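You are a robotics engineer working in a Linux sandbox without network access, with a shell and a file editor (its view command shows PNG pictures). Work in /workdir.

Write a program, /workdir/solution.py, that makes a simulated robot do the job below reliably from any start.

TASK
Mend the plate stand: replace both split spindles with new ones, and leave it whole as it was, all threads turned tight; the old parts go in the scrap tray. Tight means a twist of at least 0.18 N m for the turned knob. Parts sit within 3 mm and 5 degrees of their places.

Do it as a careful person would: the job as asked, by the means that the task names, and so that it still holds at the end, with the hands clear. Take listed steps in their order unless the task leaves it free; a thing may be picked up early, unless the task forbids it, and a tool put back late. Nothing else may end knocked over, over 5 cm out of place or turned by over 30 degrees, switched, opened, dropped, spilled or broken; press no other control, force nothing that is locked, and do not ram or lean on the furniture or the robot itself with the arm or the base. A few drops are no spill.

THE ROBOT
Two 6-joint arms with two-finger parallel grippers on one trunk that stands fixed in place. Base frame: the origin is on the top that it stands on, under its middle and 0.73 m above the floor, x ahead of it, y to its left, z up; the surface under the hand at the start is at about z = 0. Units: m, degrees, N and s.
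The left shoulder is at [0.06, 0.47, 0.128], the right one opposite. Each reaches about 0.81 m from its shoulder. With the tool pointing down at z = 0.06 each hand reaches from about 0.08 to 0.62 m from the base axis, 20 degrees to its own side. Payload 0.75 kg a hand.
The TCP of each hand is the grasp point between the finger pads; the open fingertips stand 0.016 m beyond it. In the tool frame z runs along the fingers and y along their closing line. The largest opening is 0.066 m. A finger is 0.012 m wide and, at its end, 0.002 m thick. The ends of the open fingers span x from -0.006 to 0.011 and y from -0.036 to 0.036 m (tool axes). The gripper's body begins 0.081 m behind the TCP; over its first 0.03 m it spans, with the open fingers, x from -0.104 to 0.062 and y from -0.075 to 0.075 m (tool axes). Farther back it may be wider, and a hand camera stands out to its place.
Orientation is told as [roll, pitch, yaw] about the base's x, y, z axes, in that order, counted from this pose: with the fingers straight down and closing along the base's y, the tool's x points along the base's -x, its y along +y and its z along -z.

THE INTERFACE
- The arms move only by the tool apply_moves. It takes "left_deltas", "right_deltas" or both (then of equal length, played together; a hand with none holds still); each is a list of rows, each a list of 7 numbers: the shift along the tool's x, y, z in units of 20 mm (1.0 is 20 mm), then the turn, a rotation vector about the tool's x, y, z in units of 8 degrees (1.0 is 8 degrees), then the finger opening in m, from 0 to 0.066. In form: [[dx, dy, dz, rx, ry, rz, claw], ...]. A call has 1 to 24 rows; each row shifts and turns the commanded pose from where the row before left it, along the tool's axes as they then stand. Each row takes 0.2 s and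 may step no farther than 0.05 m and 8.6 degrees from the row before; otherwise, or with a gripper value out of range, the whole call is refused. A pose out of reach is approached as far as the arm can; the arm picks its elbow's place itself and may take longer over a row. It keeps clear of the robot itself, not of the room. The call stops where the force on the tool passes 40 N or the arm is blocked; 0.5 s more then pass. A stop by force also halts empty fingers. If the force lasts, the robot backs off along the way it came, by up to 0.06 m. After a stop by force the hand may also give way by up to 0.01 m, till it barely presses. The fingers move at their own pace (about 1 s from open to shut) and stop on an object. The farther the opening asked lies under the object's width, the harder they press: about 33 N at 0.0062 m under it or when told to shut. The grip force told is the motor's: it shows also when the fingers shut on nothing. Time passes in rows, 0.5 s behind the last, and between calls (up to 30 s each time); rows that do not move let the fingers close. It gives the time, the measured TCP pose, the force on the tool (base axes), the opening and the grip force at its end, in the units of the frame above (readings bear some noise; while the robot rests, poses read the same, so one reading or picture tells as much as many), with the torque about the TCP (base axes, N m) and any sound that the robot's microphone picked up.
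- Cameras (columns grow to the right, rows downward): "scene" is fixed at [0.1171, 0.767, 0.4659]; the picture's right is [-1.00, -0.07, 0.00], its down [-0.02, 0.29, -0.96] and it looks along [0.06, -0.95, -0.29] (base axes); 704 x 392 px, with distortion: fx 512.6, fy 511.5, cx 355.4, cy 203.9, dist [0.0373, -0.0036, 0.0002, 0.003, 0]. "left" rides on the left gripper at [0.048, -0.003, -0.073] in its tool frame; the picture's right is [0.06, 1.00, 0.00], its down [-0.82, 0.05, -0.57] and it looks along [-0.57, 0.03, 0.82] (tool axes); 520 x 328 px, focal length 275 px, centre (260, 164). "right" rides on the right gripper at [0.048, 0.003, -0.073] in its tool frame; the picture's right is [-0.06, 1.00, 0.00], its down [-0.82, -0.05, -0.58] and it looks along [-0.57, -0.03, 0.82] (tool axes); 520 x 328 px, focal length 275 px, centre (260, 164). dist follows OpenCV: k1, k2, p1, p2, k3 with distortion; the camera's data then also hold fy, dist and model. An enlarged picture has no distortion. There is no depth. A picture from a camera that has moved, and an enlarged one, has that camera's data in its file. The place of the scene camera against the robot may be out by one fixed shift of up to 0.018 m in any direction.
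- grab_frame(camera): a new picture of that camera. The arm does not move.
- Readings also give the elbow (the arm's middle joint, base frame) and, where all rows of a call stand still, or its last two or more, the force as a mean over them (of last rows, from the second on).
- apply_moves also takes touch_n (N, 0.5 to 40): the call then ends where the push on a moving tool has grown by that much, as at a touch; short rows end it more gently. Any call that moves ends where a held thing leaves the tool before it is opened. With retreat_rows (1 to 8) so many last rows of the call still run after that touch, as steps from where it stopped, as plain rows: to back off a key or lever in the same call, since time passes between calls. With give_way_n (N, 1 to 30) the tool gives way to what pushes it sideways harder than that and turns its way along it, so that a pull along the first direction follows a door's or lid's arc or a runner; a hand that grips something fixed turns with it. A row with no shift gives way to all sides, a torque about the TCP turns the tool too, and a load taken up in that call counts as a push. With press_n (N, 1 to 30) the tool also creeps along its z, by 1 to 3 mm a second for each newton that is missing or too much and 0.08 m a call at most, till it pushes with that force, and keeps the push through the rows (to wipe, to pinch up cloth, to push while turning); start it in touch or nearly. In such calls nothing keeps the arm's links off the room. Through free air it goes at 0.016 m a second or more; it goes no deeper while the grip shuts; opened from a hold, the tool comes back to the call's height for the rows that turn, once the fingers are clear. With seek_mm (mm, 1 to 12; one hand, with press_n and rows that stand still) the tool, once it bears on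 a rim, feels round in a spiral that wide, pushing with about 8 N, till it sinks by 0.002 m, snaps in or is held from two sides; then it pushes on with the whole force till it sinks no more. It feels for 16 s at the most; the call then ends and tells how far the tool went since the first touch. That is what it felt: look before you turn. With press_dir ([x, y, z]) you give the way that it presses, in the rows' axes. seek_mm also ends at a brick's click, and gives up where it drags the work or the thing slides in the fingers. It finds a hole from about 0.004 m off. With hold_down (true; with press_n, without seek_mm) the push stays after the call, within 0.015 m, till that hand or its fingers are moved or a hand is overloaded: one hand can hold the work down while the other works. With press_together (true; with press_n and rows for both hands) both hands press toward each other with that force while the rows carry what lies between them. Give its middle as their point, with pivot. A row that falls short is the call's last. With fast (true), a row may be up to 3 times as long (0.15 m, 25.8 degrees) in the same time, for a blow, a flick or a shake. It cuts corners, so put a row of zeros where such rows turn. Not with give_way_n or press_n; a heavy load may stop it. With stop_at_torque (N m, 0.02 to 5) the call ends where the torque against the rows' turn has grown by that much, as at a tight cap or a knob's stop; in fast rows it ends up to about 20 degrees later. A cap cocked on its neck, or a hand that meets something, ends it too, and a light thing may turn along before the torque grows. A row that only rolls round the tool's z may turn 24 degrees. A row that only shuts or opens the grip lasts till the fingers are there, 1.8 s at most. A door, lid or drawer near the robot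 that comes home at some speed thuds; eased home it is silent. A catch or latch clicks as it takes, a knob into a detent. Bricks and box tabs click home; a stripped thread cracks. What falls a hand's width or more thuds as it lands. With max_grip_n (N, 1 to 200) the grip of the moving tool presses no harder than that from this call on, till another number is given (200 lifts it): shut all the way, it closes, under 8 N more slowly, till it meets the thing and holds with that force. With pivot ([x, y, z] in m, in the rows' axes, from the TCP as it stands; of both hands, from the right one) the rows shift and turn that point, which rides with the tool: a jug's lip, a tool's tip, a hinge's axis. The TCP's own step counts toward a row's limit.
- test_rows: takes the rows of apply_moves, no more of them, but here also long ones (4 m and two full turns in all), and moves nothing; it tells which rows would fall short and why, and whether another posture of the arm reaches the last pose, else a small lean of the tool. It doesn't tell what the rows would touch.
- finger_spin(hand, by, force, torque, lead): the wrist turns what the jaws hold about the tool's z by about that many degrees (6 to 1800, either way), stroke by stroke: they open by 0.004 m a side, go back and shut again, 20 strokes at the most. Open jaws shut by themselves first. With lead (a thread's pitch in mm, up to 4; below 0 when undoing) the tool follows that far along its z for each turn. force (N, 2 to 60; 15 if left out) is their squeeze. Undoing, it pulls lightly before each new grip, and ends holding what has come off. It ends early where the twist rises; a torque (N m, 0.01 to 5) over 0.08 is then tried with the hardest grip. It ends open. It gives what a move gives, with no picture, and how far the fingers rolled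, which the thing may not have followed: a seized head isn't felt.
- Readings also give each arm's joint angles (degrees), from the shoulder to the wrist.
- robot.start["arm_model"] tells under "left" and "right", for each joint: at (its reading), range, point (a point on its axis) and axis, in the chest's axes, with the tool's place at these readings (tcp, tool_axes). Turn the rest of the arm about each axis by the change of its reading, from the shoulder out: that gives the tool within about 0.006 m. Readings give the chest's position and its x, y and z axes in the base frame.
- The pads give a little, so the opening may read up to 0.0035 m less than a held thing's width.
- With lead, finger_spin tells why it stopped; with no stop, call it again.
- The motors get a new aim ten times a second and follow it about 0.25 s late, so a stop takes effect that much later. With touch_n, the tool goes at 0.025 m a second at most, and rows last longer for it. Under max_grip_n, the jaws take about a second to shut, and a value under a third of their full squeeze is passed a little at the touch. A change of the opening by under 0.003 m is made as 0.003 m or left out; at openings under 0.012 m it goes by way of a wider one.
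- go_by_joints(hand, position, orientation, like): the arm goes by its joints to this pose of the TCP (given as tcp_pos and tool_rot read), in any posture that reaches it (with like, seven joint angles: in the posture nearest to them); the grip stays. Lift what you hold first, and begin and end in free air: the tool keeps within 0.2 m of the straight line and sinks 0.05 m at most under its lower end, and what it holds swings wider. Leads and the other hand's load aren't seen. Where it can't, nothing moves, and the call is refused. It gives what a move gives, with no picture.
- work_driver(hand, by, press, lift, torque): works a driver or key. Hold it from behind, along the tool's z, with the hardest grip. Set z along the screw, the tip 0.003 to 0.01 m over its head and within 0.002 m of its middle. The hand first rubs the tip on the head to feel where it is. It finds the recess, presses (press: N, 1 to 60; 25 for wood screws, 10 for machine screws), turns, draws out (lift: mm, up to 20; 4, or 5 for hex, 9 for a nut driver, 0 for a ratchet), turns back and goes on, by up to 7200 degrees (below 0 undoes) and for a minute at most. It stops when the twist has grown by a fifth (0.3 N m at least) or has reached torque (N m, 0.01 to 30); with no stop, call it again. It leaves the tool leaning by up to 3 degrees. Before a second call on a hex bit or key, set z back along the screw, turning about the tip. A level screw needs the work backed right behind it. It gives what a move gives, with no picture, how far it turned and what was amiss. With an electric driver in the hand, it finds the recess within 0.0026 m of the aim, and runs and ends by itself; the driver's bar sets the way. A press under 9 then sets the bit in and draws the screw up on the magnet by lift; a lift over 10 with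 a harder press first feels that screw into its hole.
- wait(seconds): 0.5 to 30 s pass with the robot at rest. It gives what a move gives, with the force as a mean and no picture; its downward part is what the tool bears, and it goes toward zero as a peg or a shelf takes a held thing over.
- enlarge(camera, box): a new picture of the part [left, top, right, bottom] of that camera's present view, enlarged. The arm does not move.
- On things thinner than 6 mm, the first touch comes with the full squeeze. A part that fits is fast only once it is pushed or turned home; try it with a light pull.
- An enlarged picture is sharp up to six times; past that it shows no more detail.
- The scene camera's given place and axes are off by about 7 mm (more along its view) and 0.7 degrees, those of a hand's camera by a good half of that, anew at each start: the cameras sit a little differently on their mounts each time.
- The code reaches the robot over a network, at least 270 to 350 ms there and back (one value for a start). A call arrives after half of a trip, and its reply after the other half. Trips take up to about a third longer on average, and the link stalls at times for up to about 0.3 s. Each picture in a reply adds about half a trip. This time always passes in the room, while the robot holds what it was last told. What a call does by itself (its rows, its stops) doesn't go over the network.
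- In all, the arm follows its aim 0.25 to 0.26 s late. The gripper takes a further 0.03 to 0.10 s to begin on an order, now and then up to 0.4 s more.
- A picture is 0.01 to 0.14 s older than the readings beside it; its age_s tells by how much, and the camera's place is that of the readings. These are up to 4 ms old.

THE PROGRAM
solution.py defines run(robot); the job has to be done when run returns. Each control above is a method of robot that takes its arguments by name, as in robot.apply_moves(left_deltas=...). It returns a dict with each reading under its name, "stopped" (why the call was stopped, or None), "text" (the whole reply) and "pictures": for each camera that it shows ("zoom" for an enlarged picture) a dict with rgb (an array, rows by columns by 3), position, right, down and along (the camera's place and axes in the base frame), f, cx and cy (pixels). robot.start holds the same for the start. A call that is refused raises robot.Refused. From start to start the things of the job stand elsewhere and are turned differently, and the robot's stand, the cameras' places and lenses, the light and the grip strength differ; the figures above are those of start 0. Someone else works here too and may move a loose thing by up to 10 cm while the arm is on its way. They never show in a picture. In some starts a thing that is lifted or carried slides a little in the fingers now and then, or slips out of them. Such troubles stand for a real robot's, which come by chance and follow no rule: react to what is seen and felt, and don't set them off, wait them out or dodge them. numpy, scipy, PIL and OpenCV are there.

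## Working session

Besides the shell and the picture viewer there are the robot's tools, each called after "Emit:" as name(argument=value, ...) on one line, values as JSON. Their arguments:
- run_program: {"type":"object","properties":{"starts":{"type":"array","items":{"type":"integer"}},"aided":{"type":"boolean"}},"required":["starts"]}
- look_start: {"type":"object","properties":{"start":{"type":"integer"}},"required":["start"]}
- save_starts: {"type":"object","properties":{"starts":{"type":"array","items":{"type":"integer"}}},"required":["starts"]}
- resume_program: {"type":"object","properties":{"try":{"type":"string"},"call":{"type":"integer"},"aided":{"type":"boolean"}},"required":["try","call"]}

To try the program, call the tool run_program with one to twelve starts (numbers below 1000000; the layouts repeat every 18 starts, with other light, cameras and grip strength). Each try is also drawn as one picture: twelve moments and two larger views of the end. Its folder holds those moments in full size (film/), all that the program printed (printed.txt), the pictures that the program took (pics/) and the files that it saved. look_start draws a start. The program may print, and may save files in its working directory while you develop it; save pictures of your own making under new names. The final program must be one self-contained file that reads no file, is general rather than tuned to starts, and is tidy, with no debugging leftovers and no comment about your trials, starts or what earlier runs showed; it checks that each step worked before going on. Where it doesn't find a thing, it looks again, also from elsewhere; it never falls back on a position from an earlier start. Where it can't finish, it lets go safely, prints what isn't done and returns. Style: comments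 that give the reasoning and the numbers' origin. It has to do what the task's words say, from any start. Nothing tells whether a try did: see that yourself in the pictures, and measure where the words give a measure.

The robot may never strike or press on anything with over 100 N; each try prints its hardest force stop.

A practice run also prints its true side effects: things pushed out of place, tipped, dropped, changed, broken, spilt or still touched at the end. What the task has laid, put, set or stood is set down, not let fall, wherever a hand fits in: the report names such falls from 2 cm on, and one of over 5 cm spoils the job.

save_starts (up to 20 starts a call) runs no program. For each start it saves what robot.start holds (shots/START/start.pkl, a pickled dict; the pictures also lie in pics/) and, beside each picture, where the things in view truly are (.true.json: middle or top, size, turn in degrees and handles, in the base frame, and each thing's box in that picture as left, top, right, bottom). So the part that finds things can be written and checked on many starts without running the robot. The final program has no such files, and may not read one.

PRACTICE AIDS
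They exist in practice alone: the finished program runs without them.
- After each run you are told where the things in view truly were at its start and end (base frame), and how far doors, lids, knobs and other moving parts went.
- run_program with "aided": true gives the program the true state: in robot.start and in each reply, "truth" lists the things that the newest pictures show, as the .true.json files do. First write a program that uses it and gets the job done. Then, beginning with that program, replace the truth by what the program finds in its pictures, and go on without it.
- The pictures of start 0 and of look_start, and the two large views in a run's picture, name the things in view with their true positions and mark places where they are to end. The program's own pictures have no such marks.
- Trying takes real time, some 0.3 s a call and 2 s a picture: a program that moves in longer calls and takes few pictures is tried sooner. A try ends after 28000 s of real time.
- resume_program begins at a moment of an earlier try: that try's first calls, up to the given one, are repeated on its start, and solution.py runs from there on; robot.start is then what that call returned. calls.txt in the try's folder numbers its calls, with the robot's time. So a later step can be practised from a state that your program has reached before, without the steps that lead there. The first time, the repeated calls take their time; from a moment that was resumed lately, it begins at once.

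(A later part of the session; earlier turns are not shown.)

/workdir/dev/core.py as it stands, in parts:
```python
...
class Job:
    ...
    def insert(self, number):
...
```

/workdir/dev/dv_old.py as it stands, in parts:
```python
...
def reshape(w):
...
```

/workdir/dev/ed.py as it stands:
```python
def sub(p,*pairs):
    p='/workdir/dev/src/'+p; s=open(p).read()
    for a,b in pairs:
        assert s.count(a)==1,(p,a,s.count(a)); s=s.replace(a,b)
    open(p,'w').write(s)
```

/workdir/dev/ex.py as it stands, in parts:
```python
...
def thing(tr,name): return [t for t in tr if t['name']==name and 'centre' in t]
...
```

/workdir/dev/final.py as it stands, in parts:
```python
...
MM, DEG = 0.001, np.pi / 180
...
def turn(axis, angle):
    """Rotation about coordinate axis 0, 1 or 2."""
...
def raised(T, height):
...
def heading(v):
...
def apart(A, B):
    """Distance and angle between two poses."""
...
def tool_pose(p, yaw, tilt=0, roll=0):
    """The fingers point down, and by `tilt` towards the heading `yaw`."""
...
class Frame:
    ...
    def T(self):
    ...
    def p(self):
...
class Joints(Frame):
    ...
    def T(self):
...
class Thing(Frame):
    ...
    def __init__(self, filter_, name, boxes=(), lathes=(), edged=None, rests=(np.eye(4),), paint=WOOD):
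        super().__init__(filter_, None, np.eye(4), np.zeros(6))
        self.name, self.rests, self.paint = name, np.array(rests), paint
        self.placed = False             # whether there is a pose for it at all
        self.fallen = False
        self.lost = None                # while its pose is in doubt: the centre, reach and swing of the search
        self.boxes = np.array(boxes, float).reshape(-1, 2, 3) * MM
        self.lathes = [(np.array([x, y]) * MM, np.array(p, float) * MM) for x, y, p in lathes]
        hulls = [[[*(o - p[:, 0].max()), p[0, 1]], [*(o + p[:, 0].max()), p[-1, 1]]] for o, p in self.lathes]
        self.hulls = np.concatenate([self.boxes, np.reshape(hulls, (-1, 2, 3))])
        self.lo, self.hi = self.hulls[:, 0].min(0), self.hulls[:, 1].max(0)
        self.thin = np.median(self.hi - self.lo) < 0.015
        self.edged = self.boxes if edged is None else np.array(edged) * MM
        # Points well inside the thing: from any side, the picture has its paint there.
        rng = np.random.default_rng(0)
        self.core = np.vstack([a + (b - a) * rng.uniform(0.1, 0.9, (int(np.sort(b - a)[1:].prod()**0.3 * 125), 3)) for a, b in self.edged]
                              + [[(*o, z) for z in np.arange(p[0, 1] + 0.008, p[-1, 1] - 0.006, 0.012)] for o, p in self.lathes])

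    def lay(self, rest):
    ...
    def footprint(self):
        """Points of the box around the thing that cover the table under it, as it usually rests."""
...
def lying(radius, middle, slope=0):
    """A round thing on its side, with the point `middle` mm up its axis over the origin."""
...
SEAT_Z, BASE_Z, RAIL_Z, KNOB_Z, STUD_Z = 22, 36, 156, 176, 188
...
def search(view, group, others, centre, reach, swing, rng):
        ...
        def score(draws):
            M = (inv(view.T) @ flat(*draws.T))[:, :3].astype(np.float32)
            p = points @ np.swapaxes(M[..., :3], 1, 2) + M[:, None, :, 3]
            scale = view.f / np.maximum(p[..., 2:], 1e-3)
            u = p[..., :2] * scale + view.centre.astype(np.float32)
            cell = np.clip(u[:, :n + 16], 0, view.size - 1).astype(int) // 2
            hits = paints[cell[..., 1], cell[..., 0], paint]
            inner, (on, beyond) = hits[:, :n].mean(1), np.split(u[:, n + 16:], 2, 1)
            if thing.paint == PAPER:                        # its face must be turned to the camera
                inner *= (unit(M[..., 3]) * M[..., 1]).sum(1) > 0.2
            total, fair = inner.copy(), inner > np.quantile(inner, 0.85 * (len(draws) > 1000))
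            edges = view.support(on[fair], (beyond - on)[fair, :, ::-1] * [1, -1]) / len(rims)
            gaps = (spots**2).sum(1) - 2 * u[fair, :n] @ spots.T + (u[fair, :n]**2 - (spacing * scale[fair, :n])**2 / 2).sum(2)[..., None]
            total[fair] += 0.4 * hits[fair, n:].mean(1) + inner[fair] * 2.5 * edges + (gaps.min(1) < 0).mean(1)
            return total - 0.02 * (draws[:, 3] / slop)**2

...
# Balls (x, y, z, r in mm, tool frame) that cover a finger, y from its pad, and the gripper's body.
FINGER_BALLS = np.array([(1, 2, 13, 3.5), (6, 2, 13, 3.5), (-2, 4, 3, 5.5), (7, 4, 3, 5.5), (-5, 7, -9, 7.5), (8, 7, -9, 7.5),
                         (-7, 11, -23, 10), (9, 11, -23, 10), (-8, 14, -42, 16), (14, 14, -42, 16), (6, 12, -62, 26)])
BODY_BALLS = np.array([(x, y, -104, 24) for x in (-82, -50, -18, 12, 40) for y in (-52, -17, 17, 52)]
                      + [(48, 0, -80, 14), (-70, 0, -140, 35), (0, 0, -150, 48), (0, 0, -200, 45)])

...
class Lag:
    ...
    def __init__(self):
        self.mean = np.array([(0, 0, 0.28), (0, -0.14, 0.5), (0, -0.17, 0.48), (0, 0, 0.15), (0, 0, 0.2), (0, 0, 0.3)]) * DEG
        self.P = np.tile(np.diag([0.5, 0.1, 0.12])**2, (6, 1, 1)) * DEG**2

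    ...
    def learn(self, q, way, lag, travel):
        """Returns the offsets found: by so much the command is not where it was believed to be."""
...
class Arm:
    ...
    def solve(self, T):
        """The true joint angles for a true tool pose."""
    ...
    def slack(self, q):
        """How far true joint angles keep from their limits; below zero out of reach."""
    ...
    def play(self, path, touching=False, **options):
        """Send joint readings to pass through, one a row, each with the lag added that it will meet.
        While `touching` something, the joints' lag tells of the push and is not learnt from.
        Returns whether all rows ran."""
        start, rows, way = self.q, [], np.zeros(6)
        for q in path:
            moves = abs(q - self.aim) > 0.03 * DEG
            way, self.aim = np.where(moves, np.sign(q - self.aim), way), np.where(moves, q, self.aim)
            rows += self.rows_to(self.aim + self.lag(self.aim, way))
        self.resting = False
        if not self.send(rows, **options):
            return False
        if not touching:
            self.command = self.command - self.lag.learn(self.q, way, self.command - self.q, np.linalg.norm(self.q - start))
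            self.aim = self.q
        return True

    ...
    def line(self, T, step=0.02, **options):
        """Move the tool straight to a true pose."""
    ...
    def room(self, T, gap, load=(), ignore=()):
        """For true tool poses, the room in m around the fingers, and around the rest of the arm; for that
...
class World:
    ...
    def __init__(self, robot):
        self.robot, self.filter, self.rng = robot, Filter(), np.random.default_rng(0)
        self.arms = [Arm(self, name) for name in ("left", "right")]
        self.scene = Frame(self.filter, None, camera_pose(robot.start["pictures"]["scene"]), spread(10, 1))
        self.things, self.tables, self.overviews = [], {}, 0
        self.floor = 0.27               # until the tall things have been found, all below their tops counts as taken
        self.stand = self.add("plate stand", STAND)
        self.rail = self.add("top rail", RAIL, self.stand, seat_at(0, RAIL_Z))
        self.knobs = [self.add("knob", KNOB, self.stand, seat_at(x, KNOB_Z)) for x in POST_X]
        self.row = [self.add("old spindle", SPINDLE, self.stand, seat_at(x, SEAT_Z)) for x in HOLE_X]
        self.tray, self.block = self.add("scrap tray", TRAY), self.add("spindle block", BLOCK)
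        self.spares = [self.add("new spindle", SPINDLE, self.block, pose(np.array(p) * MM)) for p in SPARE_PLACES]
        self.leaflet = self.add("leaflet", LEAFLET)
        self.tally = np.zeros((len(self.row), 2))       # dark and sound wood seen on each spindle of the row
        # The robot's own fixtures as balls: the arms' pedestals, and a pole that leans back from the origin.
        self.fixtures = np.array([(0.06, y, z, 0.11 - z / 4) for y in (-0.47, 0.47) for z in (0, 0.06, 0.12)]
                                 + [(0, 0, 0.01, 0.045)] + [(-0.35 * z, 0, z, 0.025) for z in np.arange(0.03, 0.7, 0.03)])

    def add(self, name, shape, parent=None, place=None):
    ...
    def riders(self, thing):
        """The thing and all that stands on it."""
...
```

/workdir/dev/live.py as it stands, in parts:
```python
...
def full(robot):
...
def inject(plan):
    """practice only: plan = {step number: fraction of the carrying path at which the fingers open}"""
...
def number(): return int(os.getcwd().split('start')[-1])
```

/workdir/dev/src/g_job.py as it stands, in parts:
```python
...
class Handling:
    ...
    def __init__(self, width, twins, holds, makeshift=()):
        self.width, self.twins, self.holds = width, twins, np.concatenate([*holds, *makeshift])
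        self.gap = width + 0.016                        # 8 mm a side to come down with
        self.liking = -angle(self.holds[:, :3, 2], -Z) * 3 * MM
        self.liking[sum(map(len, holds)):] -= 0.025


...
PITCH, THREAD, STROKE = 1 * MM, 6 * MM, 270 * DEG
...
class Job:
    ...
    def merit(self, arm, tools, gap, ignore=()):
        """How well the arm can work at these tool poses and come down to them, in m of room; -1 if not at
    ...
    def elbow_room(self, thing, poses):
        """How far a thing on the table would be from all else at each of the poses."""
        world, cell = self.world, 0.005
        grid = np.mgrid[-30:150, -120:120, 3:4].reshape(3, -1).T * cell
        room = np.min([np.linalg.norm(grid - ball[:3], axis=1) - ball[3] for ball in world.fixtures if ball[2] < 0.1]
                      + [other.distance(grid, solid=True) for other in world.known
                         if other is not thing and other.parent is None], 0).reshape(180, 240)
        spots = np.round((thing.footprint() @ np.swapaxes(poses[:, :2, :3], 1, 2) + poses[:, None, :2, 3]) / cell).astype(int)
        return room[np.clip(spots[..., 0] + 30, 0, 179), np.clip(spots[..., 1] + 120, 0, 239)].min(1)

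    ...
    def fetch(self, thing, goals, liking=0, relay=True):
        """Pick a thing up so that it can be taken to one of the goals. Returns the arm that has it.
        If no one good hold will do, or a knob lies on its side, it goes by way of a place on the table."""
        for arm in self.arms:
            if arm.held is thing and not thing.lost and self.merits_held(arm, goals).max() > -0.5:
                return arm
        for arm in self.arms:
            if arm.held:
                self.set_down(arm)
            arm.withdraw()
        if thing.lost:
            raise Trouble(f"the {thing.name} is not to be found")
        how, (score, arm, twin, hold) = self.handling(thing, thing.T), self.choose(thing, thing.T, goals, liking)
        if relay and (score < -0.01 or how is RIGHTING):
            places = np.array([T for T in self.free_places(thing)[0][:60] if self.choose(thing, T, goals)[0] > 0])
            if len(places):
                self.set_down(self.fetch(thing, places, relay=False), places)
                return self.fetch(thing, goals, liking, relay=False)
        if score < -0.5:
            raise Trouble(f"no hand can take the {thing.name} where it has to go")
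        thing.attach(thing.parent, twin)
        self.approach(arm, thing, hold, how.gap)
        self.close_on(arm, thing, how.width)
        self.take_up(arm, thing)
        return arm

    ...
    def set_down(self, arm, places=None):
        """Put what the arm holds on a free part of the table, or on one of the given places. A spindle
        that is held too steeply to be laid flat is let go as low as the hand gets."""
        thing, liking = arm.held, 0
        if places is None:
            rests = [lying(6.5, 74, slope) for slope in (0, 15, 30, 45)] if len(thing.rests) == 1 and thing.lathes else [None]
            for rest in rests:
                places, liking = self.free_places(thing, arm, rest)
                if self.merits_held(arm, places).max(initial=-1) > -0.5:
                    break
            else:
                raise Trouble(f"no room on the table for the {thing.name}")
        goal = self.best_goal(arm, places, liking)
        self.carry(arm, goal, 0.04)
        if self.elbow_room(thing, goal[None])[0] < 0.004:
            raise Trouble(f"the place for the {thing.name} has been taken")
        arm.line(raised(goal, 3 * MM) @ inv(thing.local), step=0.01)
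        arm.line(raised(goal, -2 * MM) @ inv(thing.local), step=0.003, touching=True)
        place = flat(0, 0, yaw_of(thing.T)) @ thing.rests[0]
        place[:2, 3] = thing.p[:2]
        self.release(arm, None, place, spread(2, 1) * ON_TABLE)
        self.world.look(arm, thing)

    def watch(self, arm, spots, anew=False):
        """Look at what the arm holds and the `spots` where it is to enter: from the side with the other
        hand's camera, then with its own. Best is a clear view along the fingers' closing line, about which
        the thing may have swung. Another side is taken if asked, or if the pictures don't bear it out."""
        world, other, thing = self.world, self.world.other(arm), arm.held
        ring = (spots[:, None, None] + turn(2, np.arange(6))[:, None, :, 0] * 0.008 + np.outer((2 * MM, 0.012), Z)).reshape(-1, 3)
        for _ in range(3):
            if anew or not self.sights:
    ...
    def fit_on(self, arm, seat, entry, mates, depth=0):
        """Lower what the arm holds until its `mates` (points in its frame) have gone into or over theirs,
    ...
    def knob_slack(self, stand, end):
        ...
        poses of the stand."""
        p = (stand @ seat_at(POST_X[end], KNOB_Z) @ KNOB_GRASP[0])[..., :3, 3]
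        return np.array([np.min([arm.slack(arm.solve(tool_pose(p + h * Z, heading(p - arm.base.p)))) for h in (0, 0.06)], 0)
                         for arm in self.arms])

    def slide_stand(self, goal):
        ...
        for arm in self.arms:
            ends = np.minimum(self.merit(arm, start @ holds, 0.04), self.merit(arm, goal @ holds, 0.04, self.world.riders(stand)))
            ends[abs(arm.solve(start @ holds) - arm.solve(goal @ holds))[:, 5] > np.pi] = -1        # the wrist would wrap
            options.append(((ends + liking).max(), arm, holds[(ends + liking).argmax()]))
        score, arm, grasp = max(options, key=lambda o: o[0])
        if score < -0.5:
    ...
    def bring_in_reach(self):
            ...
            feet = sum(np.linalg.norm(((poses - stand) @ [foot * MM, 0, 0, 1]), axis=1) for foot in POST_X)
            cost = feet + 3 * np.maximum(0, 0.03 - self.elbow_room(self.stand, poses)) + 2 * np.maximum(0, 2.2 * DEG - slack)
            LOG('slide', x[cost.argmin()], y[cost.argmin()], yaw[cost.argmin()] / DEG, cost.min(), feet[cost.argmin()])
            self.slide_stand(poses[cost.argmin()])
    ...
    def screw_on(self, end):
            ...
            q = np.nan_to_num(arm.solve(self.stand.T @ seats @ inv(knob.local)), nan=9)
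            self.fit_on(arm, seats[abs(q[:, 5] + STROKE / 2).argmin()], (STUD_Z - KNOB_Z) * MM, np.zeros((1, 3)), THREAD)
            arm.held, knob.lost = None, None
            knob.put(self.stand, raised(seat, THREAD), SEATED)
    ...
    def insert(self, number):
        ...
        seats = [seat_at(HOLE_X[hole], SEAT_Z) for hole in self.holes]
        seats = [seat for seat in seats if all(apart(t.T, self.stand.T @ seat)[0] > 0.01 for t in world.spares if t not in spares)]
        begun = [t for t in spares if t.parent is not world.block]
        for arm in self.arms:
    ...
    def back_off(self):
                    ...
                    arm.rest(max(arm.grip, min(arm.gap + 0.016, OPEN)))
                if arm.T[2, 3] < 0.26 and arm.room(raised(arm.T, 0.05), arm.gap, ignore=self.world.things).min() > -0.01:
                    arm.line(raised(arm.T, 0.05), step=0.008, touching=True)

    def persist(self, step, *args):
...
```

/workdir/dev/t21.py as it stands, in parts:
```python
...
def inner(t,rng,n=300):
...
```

```bash
cd /workdir/dev; cat > /tmp/e2.py <<'EOF'
from ed import sub
sub('g_job.py',
("        self.liking[sum(map(len, holds)):] -= 0.025\n","        self.liking[sum(map(len, holds)):] -= 0.1\n"),
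("score < -0.01 or how","score < -0.05 or how"),
('''        spots = np.round((thing.footprint() @ np.swapaxes(poses[:, :2, :3], 1, 2) + poses[:, None, :2, 3]) / cell).astype(int)
''','''        spots = thing.footprint() @ np.swapaxes(poses[:, :2, :3], 1, 2) + poses[:, None, :2, 3]
        spots = np.round(spots / cell).astype(int)
'''),
('''            rests = [lying(6.5, 74, slope) for slope in (0, 15, 30, 45)] if len(thing.rests) == 1 and thing.lathes else [None]
            for rest in rests:
''','''            for rest in [lying(6.5, 74, slope) for slope in (0, 15, 30, 45)] if thing.thin else thing.rests[:1]:
'''),
('''        ring = (spots[:, None, None] + turn(2, np.arange(6))[:, None, :, 0] * 0.008 + np.outer((2 * MM, 0.012), Z)).reshape(-1, 3)
''','''        ring = turn(2, np.arange(6))[:, None, :, 0] * 0.008 + np.outer((2 * MM, 0.012), Z)
        ring = (spots[:, None, None] + ring).reshape(-1, 3)
'''),
('''        return np.array([np.min([arm.slack(arm.solve(tool_pose(p + h * Z, heading(p - arm.base.p)))) for h in (0, 0.06)], 0)
                         for arm in self.arms])
''','''        return np.array([[arm.slack(arm.solve(tool_pose(p + h * Z, heading(p - arm.base.p)))) for arm in self.arms]
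                         for h in (0, 0.06)]).min(0)
'''),
('''            ends = np.minimum(self.merit(arm, start @ holds, 0.04), self.merit(arm, goal @ holds, 0.04, self.world.riders(stand)))
            ends[abs(arm.solve(start @ holds) - arm.solve(goal @ holds))[:, 5] > np.pi] = -1        # the wrist would wrap
''','''            ends = np.minimum(self.merit(arm, start @ holds, 0.04),
                              self.merit(arm, goal @ holds, 0.04, self.world.riders(stand)))
            ends[abs(arm.solve(start @ holds) - arm.solve(goal @ holds))[:, 5] > np.pi] = -1    # the wrist would wrap
'''),
('''            cost = feet + 3 * np.maximum(0, 0.03 - self.elbow_room(self.stand, poses)) + 2 * np.maximum(0, 2.2 * DEG - slack)
''','''            crowded = np.maximum(0, 0.03 - self.elbow_room(self.stand, poses))
            cost = feet + 3 * crowded + 2 * np.maximum(0, 2.2 * DEG - slack)
'''),
('''            self.fit_on(arm, seats[abs(q[:, 5] + STROKE / 2).argmin()], (STUD_Z - KNOB_Z) * MM, np.zeros((1, 3)), THREAD)
''','''            wound_back = seats[abs(q[:, 5] + STROKE / 2).argmin()]
            self.fit_on(arm, wound_back, (STUD_Z - KNOB_Z) * MM, np.zeros((1, 3)), THREAD)
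'''),
('''        seats = [seat for seat in seats if all(apart(t.T, self.stand.T @ seat)[0] > 0.01 for t in world.spares if t not in spares)]
''','''        seats = [seat for seat in seats if all(apart(t.local, seat)[0] > 0.01 for t in world.spares if t not in spares)]
'''),
('''                if arm.T[2, 3] < 0.26 and arm.room(raised(arm.T, 0.05), arm.gap, ignore=self.world.things).min() > -0.01:
                    arm.line(raised(arm.T, 0.05), step=0.008, touching=True)
''','''                above = raised(arm.T, 0.05)
                if arm.T[2, 3] < 0.26 and arm.room(above, arm.gap, ignore=self.world.things).min() > -0.01:
                    arm.line(above, step=0.008, touching=True)
'''),
)
sub('c_shapes.py',
('''        self.core = np.vstack([a + (b - a) * rng.uniform(0.1, 0.9, (int(np.sort(b - a)[1:].prod()**0.3 * 125), 3)) for a, b in self.edged]
                              + [[(*o, z) for z in np.arange(p[0, 1] + 0.008, p[-1, 1] - 0.006, 0.012)] for o, p in self.lathes])
''','''        core = [a + (b - a) * rng.uniform(0.1, 0.9, (int(np.sort(b - a)[1:].prod()**0.3 * 125), 3))
                for a, b in self.edged]
        core += [(*o, z) for o, p in self.lathes for z in np.arange(p[0, 1] + 0.008, p[-1, 1] - 0.006, 0.012)]
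        self.core = np.vstack(core)
'''))
sub('d_vision.py',
('''            gaps = (spots**2).sum(1) - 2 * u[fair, :n] @ spots.T + (u[fair, :n]**2 - (spacing * scale[fair, :n])**2 / 2).sum(2)[..., None]
            total[fair] += 0.4 * hits[fair, n:].mean(1) + inner[fair] * 2.5 * edges + (gaps.min(1) < 0).mean(1)
''','''            gaps = (spots**2).sum(1) - 2 * u[fair, :n] @ spots.T + (u[fair, :n]**2).sum(2, keepdims=True)
            explained = (gaps < (spacing * scale[fair, :n])**2).any(1).mean(1)
            total[fair] += 0.4 * hits[fair, n:].mean(1) + inner[fair] * 2.5 * edges + explained
'''))
sub('e_arm.py',
('''FINGER_BALLS = np.array([(1, 2, 13, 3.5), (6, 2, 13, 3.5), (-2, 4, 3, 5.5), (7, 4, 3, 5.5), (-5, 7, -9, 7.5), (8, 7, -9, 7.5),
                         (-7, 11, -23, 10), (9, 11, -23, 10), (-8, 14, -42, 16), (14, 14, -42, 16), (6, 12, -62, 26)])
''','''FINGER_BALLS = np.array([(1, 2, 13, 3.5), (6, 2, 13, 3.5), (-2, 4, 3, 5.5), (7, 4, 3, 5.5),
                         (-5, 7, -9, 7.5), (8, 7, -9, 7.5), (-7, 11, -23, 10), (9, 11, -23, 10),
                         (-8, 14, -42, 16), (14, 14, -42, 16), (6, 12, -62, 26)])
'''),
('''        self.mean = np.array([(0, 0, 0.28), (0, -0.14, 0.5), (0, -0.17, 0.48), (0, 0, 0.15), (0, 0, 0.2), (0, 0, 0.3)]) * DEG
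''','''        sag, friction = (0, -0.14, -0.17, 0, 0, 0), (0.28, 0.5, 0.48, 0.15, 0.2, 0.3)
        self.mean = np.column_stack([np.zeros(6), sag, friction]) * DEG
'''),
('''            self.command = self.command - self.lag.learn(self.q, way, self.command - self.q, np.linalg.norm(self.q - start))
''','''            travel = np.linalg.norm(self.q - start)
            self.command = self.command - self.lag.learn(self.q, way, self.command - self.q, travel)
'''))
sub('f_world.py',
('''        self.fixtures = np.array([(0.06, y, z, 0.11 - z / 4) for y in (-0.47, 0.47) for z in (0, 0.06, 0.12)]
                                 + [(0, 0, 0.01, 0.045)] + [(-0.35 * z, 0, z, 0.025) for z in np.arange(0.03, 0.7, 0.03)])
''','''        pedestals = [(0.06, y, z, 0.11 - z / 4) for y in (-0.47, 0.47) for z in (0, 0.06, 0.12)]
        pole = [(0, 0, 0.01, 0.045)] + [(-0.35 * z, 0, z, 0.025) for z in np.arange(0.03, 0.7, 0.03)]
        self.fixtures = np.array(pedestals + pole)
'''))
EOF
PYTHONPATH=. python3 /tmp/e2.py; python3 build.py; awk 'length>120{print FNR": "$0}' final.py; export OPENBLAS_NUM_THREADS=1; (python3 t14.py 0 1 2 3 4 5 6 7 8 > /tmp/a 2>&1 &  python3 t14.py 9 10 11 12 13 14 15 16 17 > /tmp/b 2>&1; wait); cat /tmp/a /tmp/b | cut -c1-330
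```

```text
layout 0
 knob l 0 m12; knob r 0 m14; top r r 0 m13; old s r 45 m10; old s r 45 m14; new s l 15 m14;v3.7/0.8  new s r 40 m14;v3.6/0.9  top r r 0 m13;v3.3/0.5  knob l 0 m14;v3.4/0.4  knob r 0 m14;v3.2/0.9 
   calls 379 cpu 26 rss 112
layout 1
   [ 34.44   8.05 -19.06  79.84  79.84]
 plate l 0 m14; knob l 0 m12; knob r 0 m14; top r r 0 m14; old s r 15 m14; old s r 35 m14; new s l 25 m14;v3.4/0.6  new s l 5 m14;v3.2/0.8  top r r 0 m13;v3.7/1.0  knob l 0 m14;v3.3/0.4  knob r 0 m14;v3.4/0.5  plate r 0 m13;
   calls 408 cpu 27 rss 125
layout 2
 knob l 0 m13; knob r 0 m14; top r l 5 m13; old s r 60 m11; old s r 40 m14; new s l 30 m14;v3.3/0.5  new s l 50 m14;v3.4/1.0  top r l 5 m13;v3.6/0.9  knob l 0 m14;v3.4/0.4  knob r 0 m14;v3.5/0.5 
   calls 384 cpu 19 rss 125
layout 3
   [ 26.15  15.   -14.17  75.14  73.64]
 plate r 20 m8; knob l 0 m11; knob r 0 m12; top r l 40 m12; old s r 40 m14; old s r 40 m14; new s l 10 m14;v3.2/0.9  new s r 50 m14;v3.7/1.0  top r l 40 m12;v3.7/1.0  knob l 0 m14;v3.3/0.6  knob r 0 m14;v3.5/0.4  plate r 20 m8;
   calls 407 cpu 28 rss 128
layout 4
 knob l 0 m13; knob r 0 m14; top r r 0 m13; old s r 35 m12; old s r 10 m14; new s l 30 m14;v3.7/0.8  new s l 10 m14;v3.4/0.6  top r r 0 m13;v3.7/0.9  knob l 0 m14;v3.4/0.4  knob r 0 m14;v3.2/0.7 
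   calls 379 cpu 29 rss 128
layout 5
 knob l 0 m9; knob l 0 m13; top r l 25 m13; old s l 50 m14; old s l 55 m14; new s l 30 m14;v3.5/0.7  new s l 35 m14;v3.5/0.8  top r l 25 m9;v3.4/0.8  knob l 0 m14;v3.5/0.5  knob l 0 m9;v3.3/0.3 
   calls 381 cpu 27 rss 128
layout 6
 knob l 0 m13; knob r 0 m14; top r r 0 m14; old s r 15 m14; old s r 35 m12; new s l 25 m14;v3.6/0.9  new s l 0 m14;v3.6/0.9  top r r 0 m13;v3.6/0.9  knob l 0 m14;v3.5/0.4  knob r 0 m14;v3.3/0.7 
   calls 382 cpu 32 rss 128
layout 7
 knob l 0 m13; knob r 0 m14; top r r 0 m14; old s r 25 m13; old s r 10 m14; new s l 25 m14;v3.5/0.6  new s l 5 m14;v3.4/0.6  top r r 0 m10;v3.3/0.6  knob l 0 m14;v3.4/0.5  knob r 0 m14;v3.4/0.4 
   calls 381 cpu 30 rss 128
layout 8
 knob l 0 m13; knob r 0 m14; top r r 0 m14; old s r 25 m13; old s r 15 m14; new s r 15 m14;v3.4/0.7  new s l 15 m14;v3.4/0.5  top r r 0 m13;v3.4/0.8  knob l 0 m14;v3.4/0.5  knob r 0 m14;v3.2/0.9 
   calls 382 cpu 28 rss 128
layout 9
 knob l 0 m11; knob r 0 m14; top r l 35 m12; old s r 40 m14; old s r 50 m14; new s l 35 m14;v3.5/0.6  new s l 20 m14;v3.1/0.6  top r l 35 m12;v3.5/0.9  knob l 0 m14;v3.4/0.4  knob r 0 m14;v3.5/0.5 
   calls 385 cpu 25 rss 113
layout 10
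 knob l 0 m13; knob r 0 m13; top r r 0 m13; old s r 55 m12; old s r 40 m14; new s l 5 m14;v3.1/0.4  new s l 10 m14;v3.3/0.6  top r r 0 m13;v3.6/0.8  knob l 0 m14;v3.5/0.5  knob r 0 m14;v3.4/0.5 
   calls 383 cpu 27 rss 117
layout 11
 knob l 0 m12; knob r 0 m13; top r r 5 m13; old s r 20 m13; old s r 50 m14; new s l 10 m14;v3.2/0.5  new s l 20 m14;v3.4/0.9  top r r 5 m12;v3.5/0.7  knob l 0 m14;v3.5/0.5  knob r 0 m14;v3.3/0.5 
   calls 383 cpu 27 rss 119
layout 12
   [ 6.74 -6.55 -6.24 29.88 29.88]
 plate l 0 m14; knob l 0 m12; knob r 0 m14; top r l 35 m13; old s r 55 m11; old s r 55 m12; new s l 10 m14;v3.2/0.6  new s l 25 m14;v3.5/0.6  top r l 35 m12;v3.6/0.8  knob l 0 m14;v3.3/0.5  knob r 0 m14;v3.4/0.5 
   calls 395 cpu 22 rss 129
layout 13
 knob l 0 m13; knob r 0 m14; top r r 0 m14; old s r 15 m14; old s r 40 m14; new s l 0 m14;v3.2/0.4  new s l 20 m14;v3.3/0.5  top r r 0 m13;v3.4/0.7  knob l 0 m14;v3.4/0.5  knob r 0 m14;v3.5/0.5 
   calls 379 cpu 22 rss 129
layout 14
   [17.71 -5.04  8.63 45.56 44.06]
 plate r 0 m14; knob l 0 m12; knob r 0 m11; top r l 25 m13; old s r 40 m14; old s r 40 m14; new s l 10 m14;v3.5/1.0  new s l 20 m14;v3.4/1.0  top r l 25 m13;v3.7/1.0  knob l 0 m14;v3.4/0.5  knob r 0 m12;v3.3/0.4 
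   calls 391 cpu 29 rss 131
layout 15
   [11.06  3.92  4.25 31.79 27.56]
 plate r 0 m14; knob l 0 m13; knob r 0 m10; top r l 0 m13; old s r 55 m12; old s r 45 m14; new s l 0 m14;v3.0/0.3  new s l 10 m14;v3.3/0.8  top r l 0 m13;v3.6/1.0  knob l 0 m14;v3.4/0.5  knob r 0 m14;v3.4/0.5 
   calls 392 cpu 27 rss 133
layout 16
   [ 2.39 -1.72 -5.68 24.94 23.6 ]
 plate r 20 m8; knob l 0 m11; knob r 0 m13; top r r 35 m13; old s r 40 m14; old s r 40 m14; new s r 45 m14;v3.6/0.9  new s l 10 m14;v3.4/1.0  top r r 35 m12;v3.5/0.9  knob l 0 m14;v3.3/0.5  knob r 0 m14;v3.4/0.5 
   calls 394 cpu 29 rss 133
layout 17
   [16.07  1.18 -9.31 38.32 38.32]
 plate r 0 m14; knob l 0 m12; knob r 0 m14; top r l 35 m12; old s r 40 m13; old s r 60 m14; new s l 30 m14;v3.4/0.5  new s l 25 m14;v3.3/0.6  top r l 35 m12;v3.5/0.7  knob l 0 m14;v3.3/0.6  knob r 0 m14;v3.4/0.5 
   calls 394 cpu 20 rss 135
```

```bash
cd /workdir; cat > solution.py <<'EOF'
import sys; sys.path.insert(0,'/workdir/dev')
import live
PLANS={600:{3:1.0},601:{9:0.1},602:{1:1.0},603:{10:0.1},604:{2:1.0,9:0.2},605:{7:0.05},606:{3:0.8,11:0.2}}
def run(robot):
    live.inject(PLANS.get(live.number(),{})); live.full(robot)
EOF
cp -r dev/src dev/src_v2
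```

```text
(no output)
```

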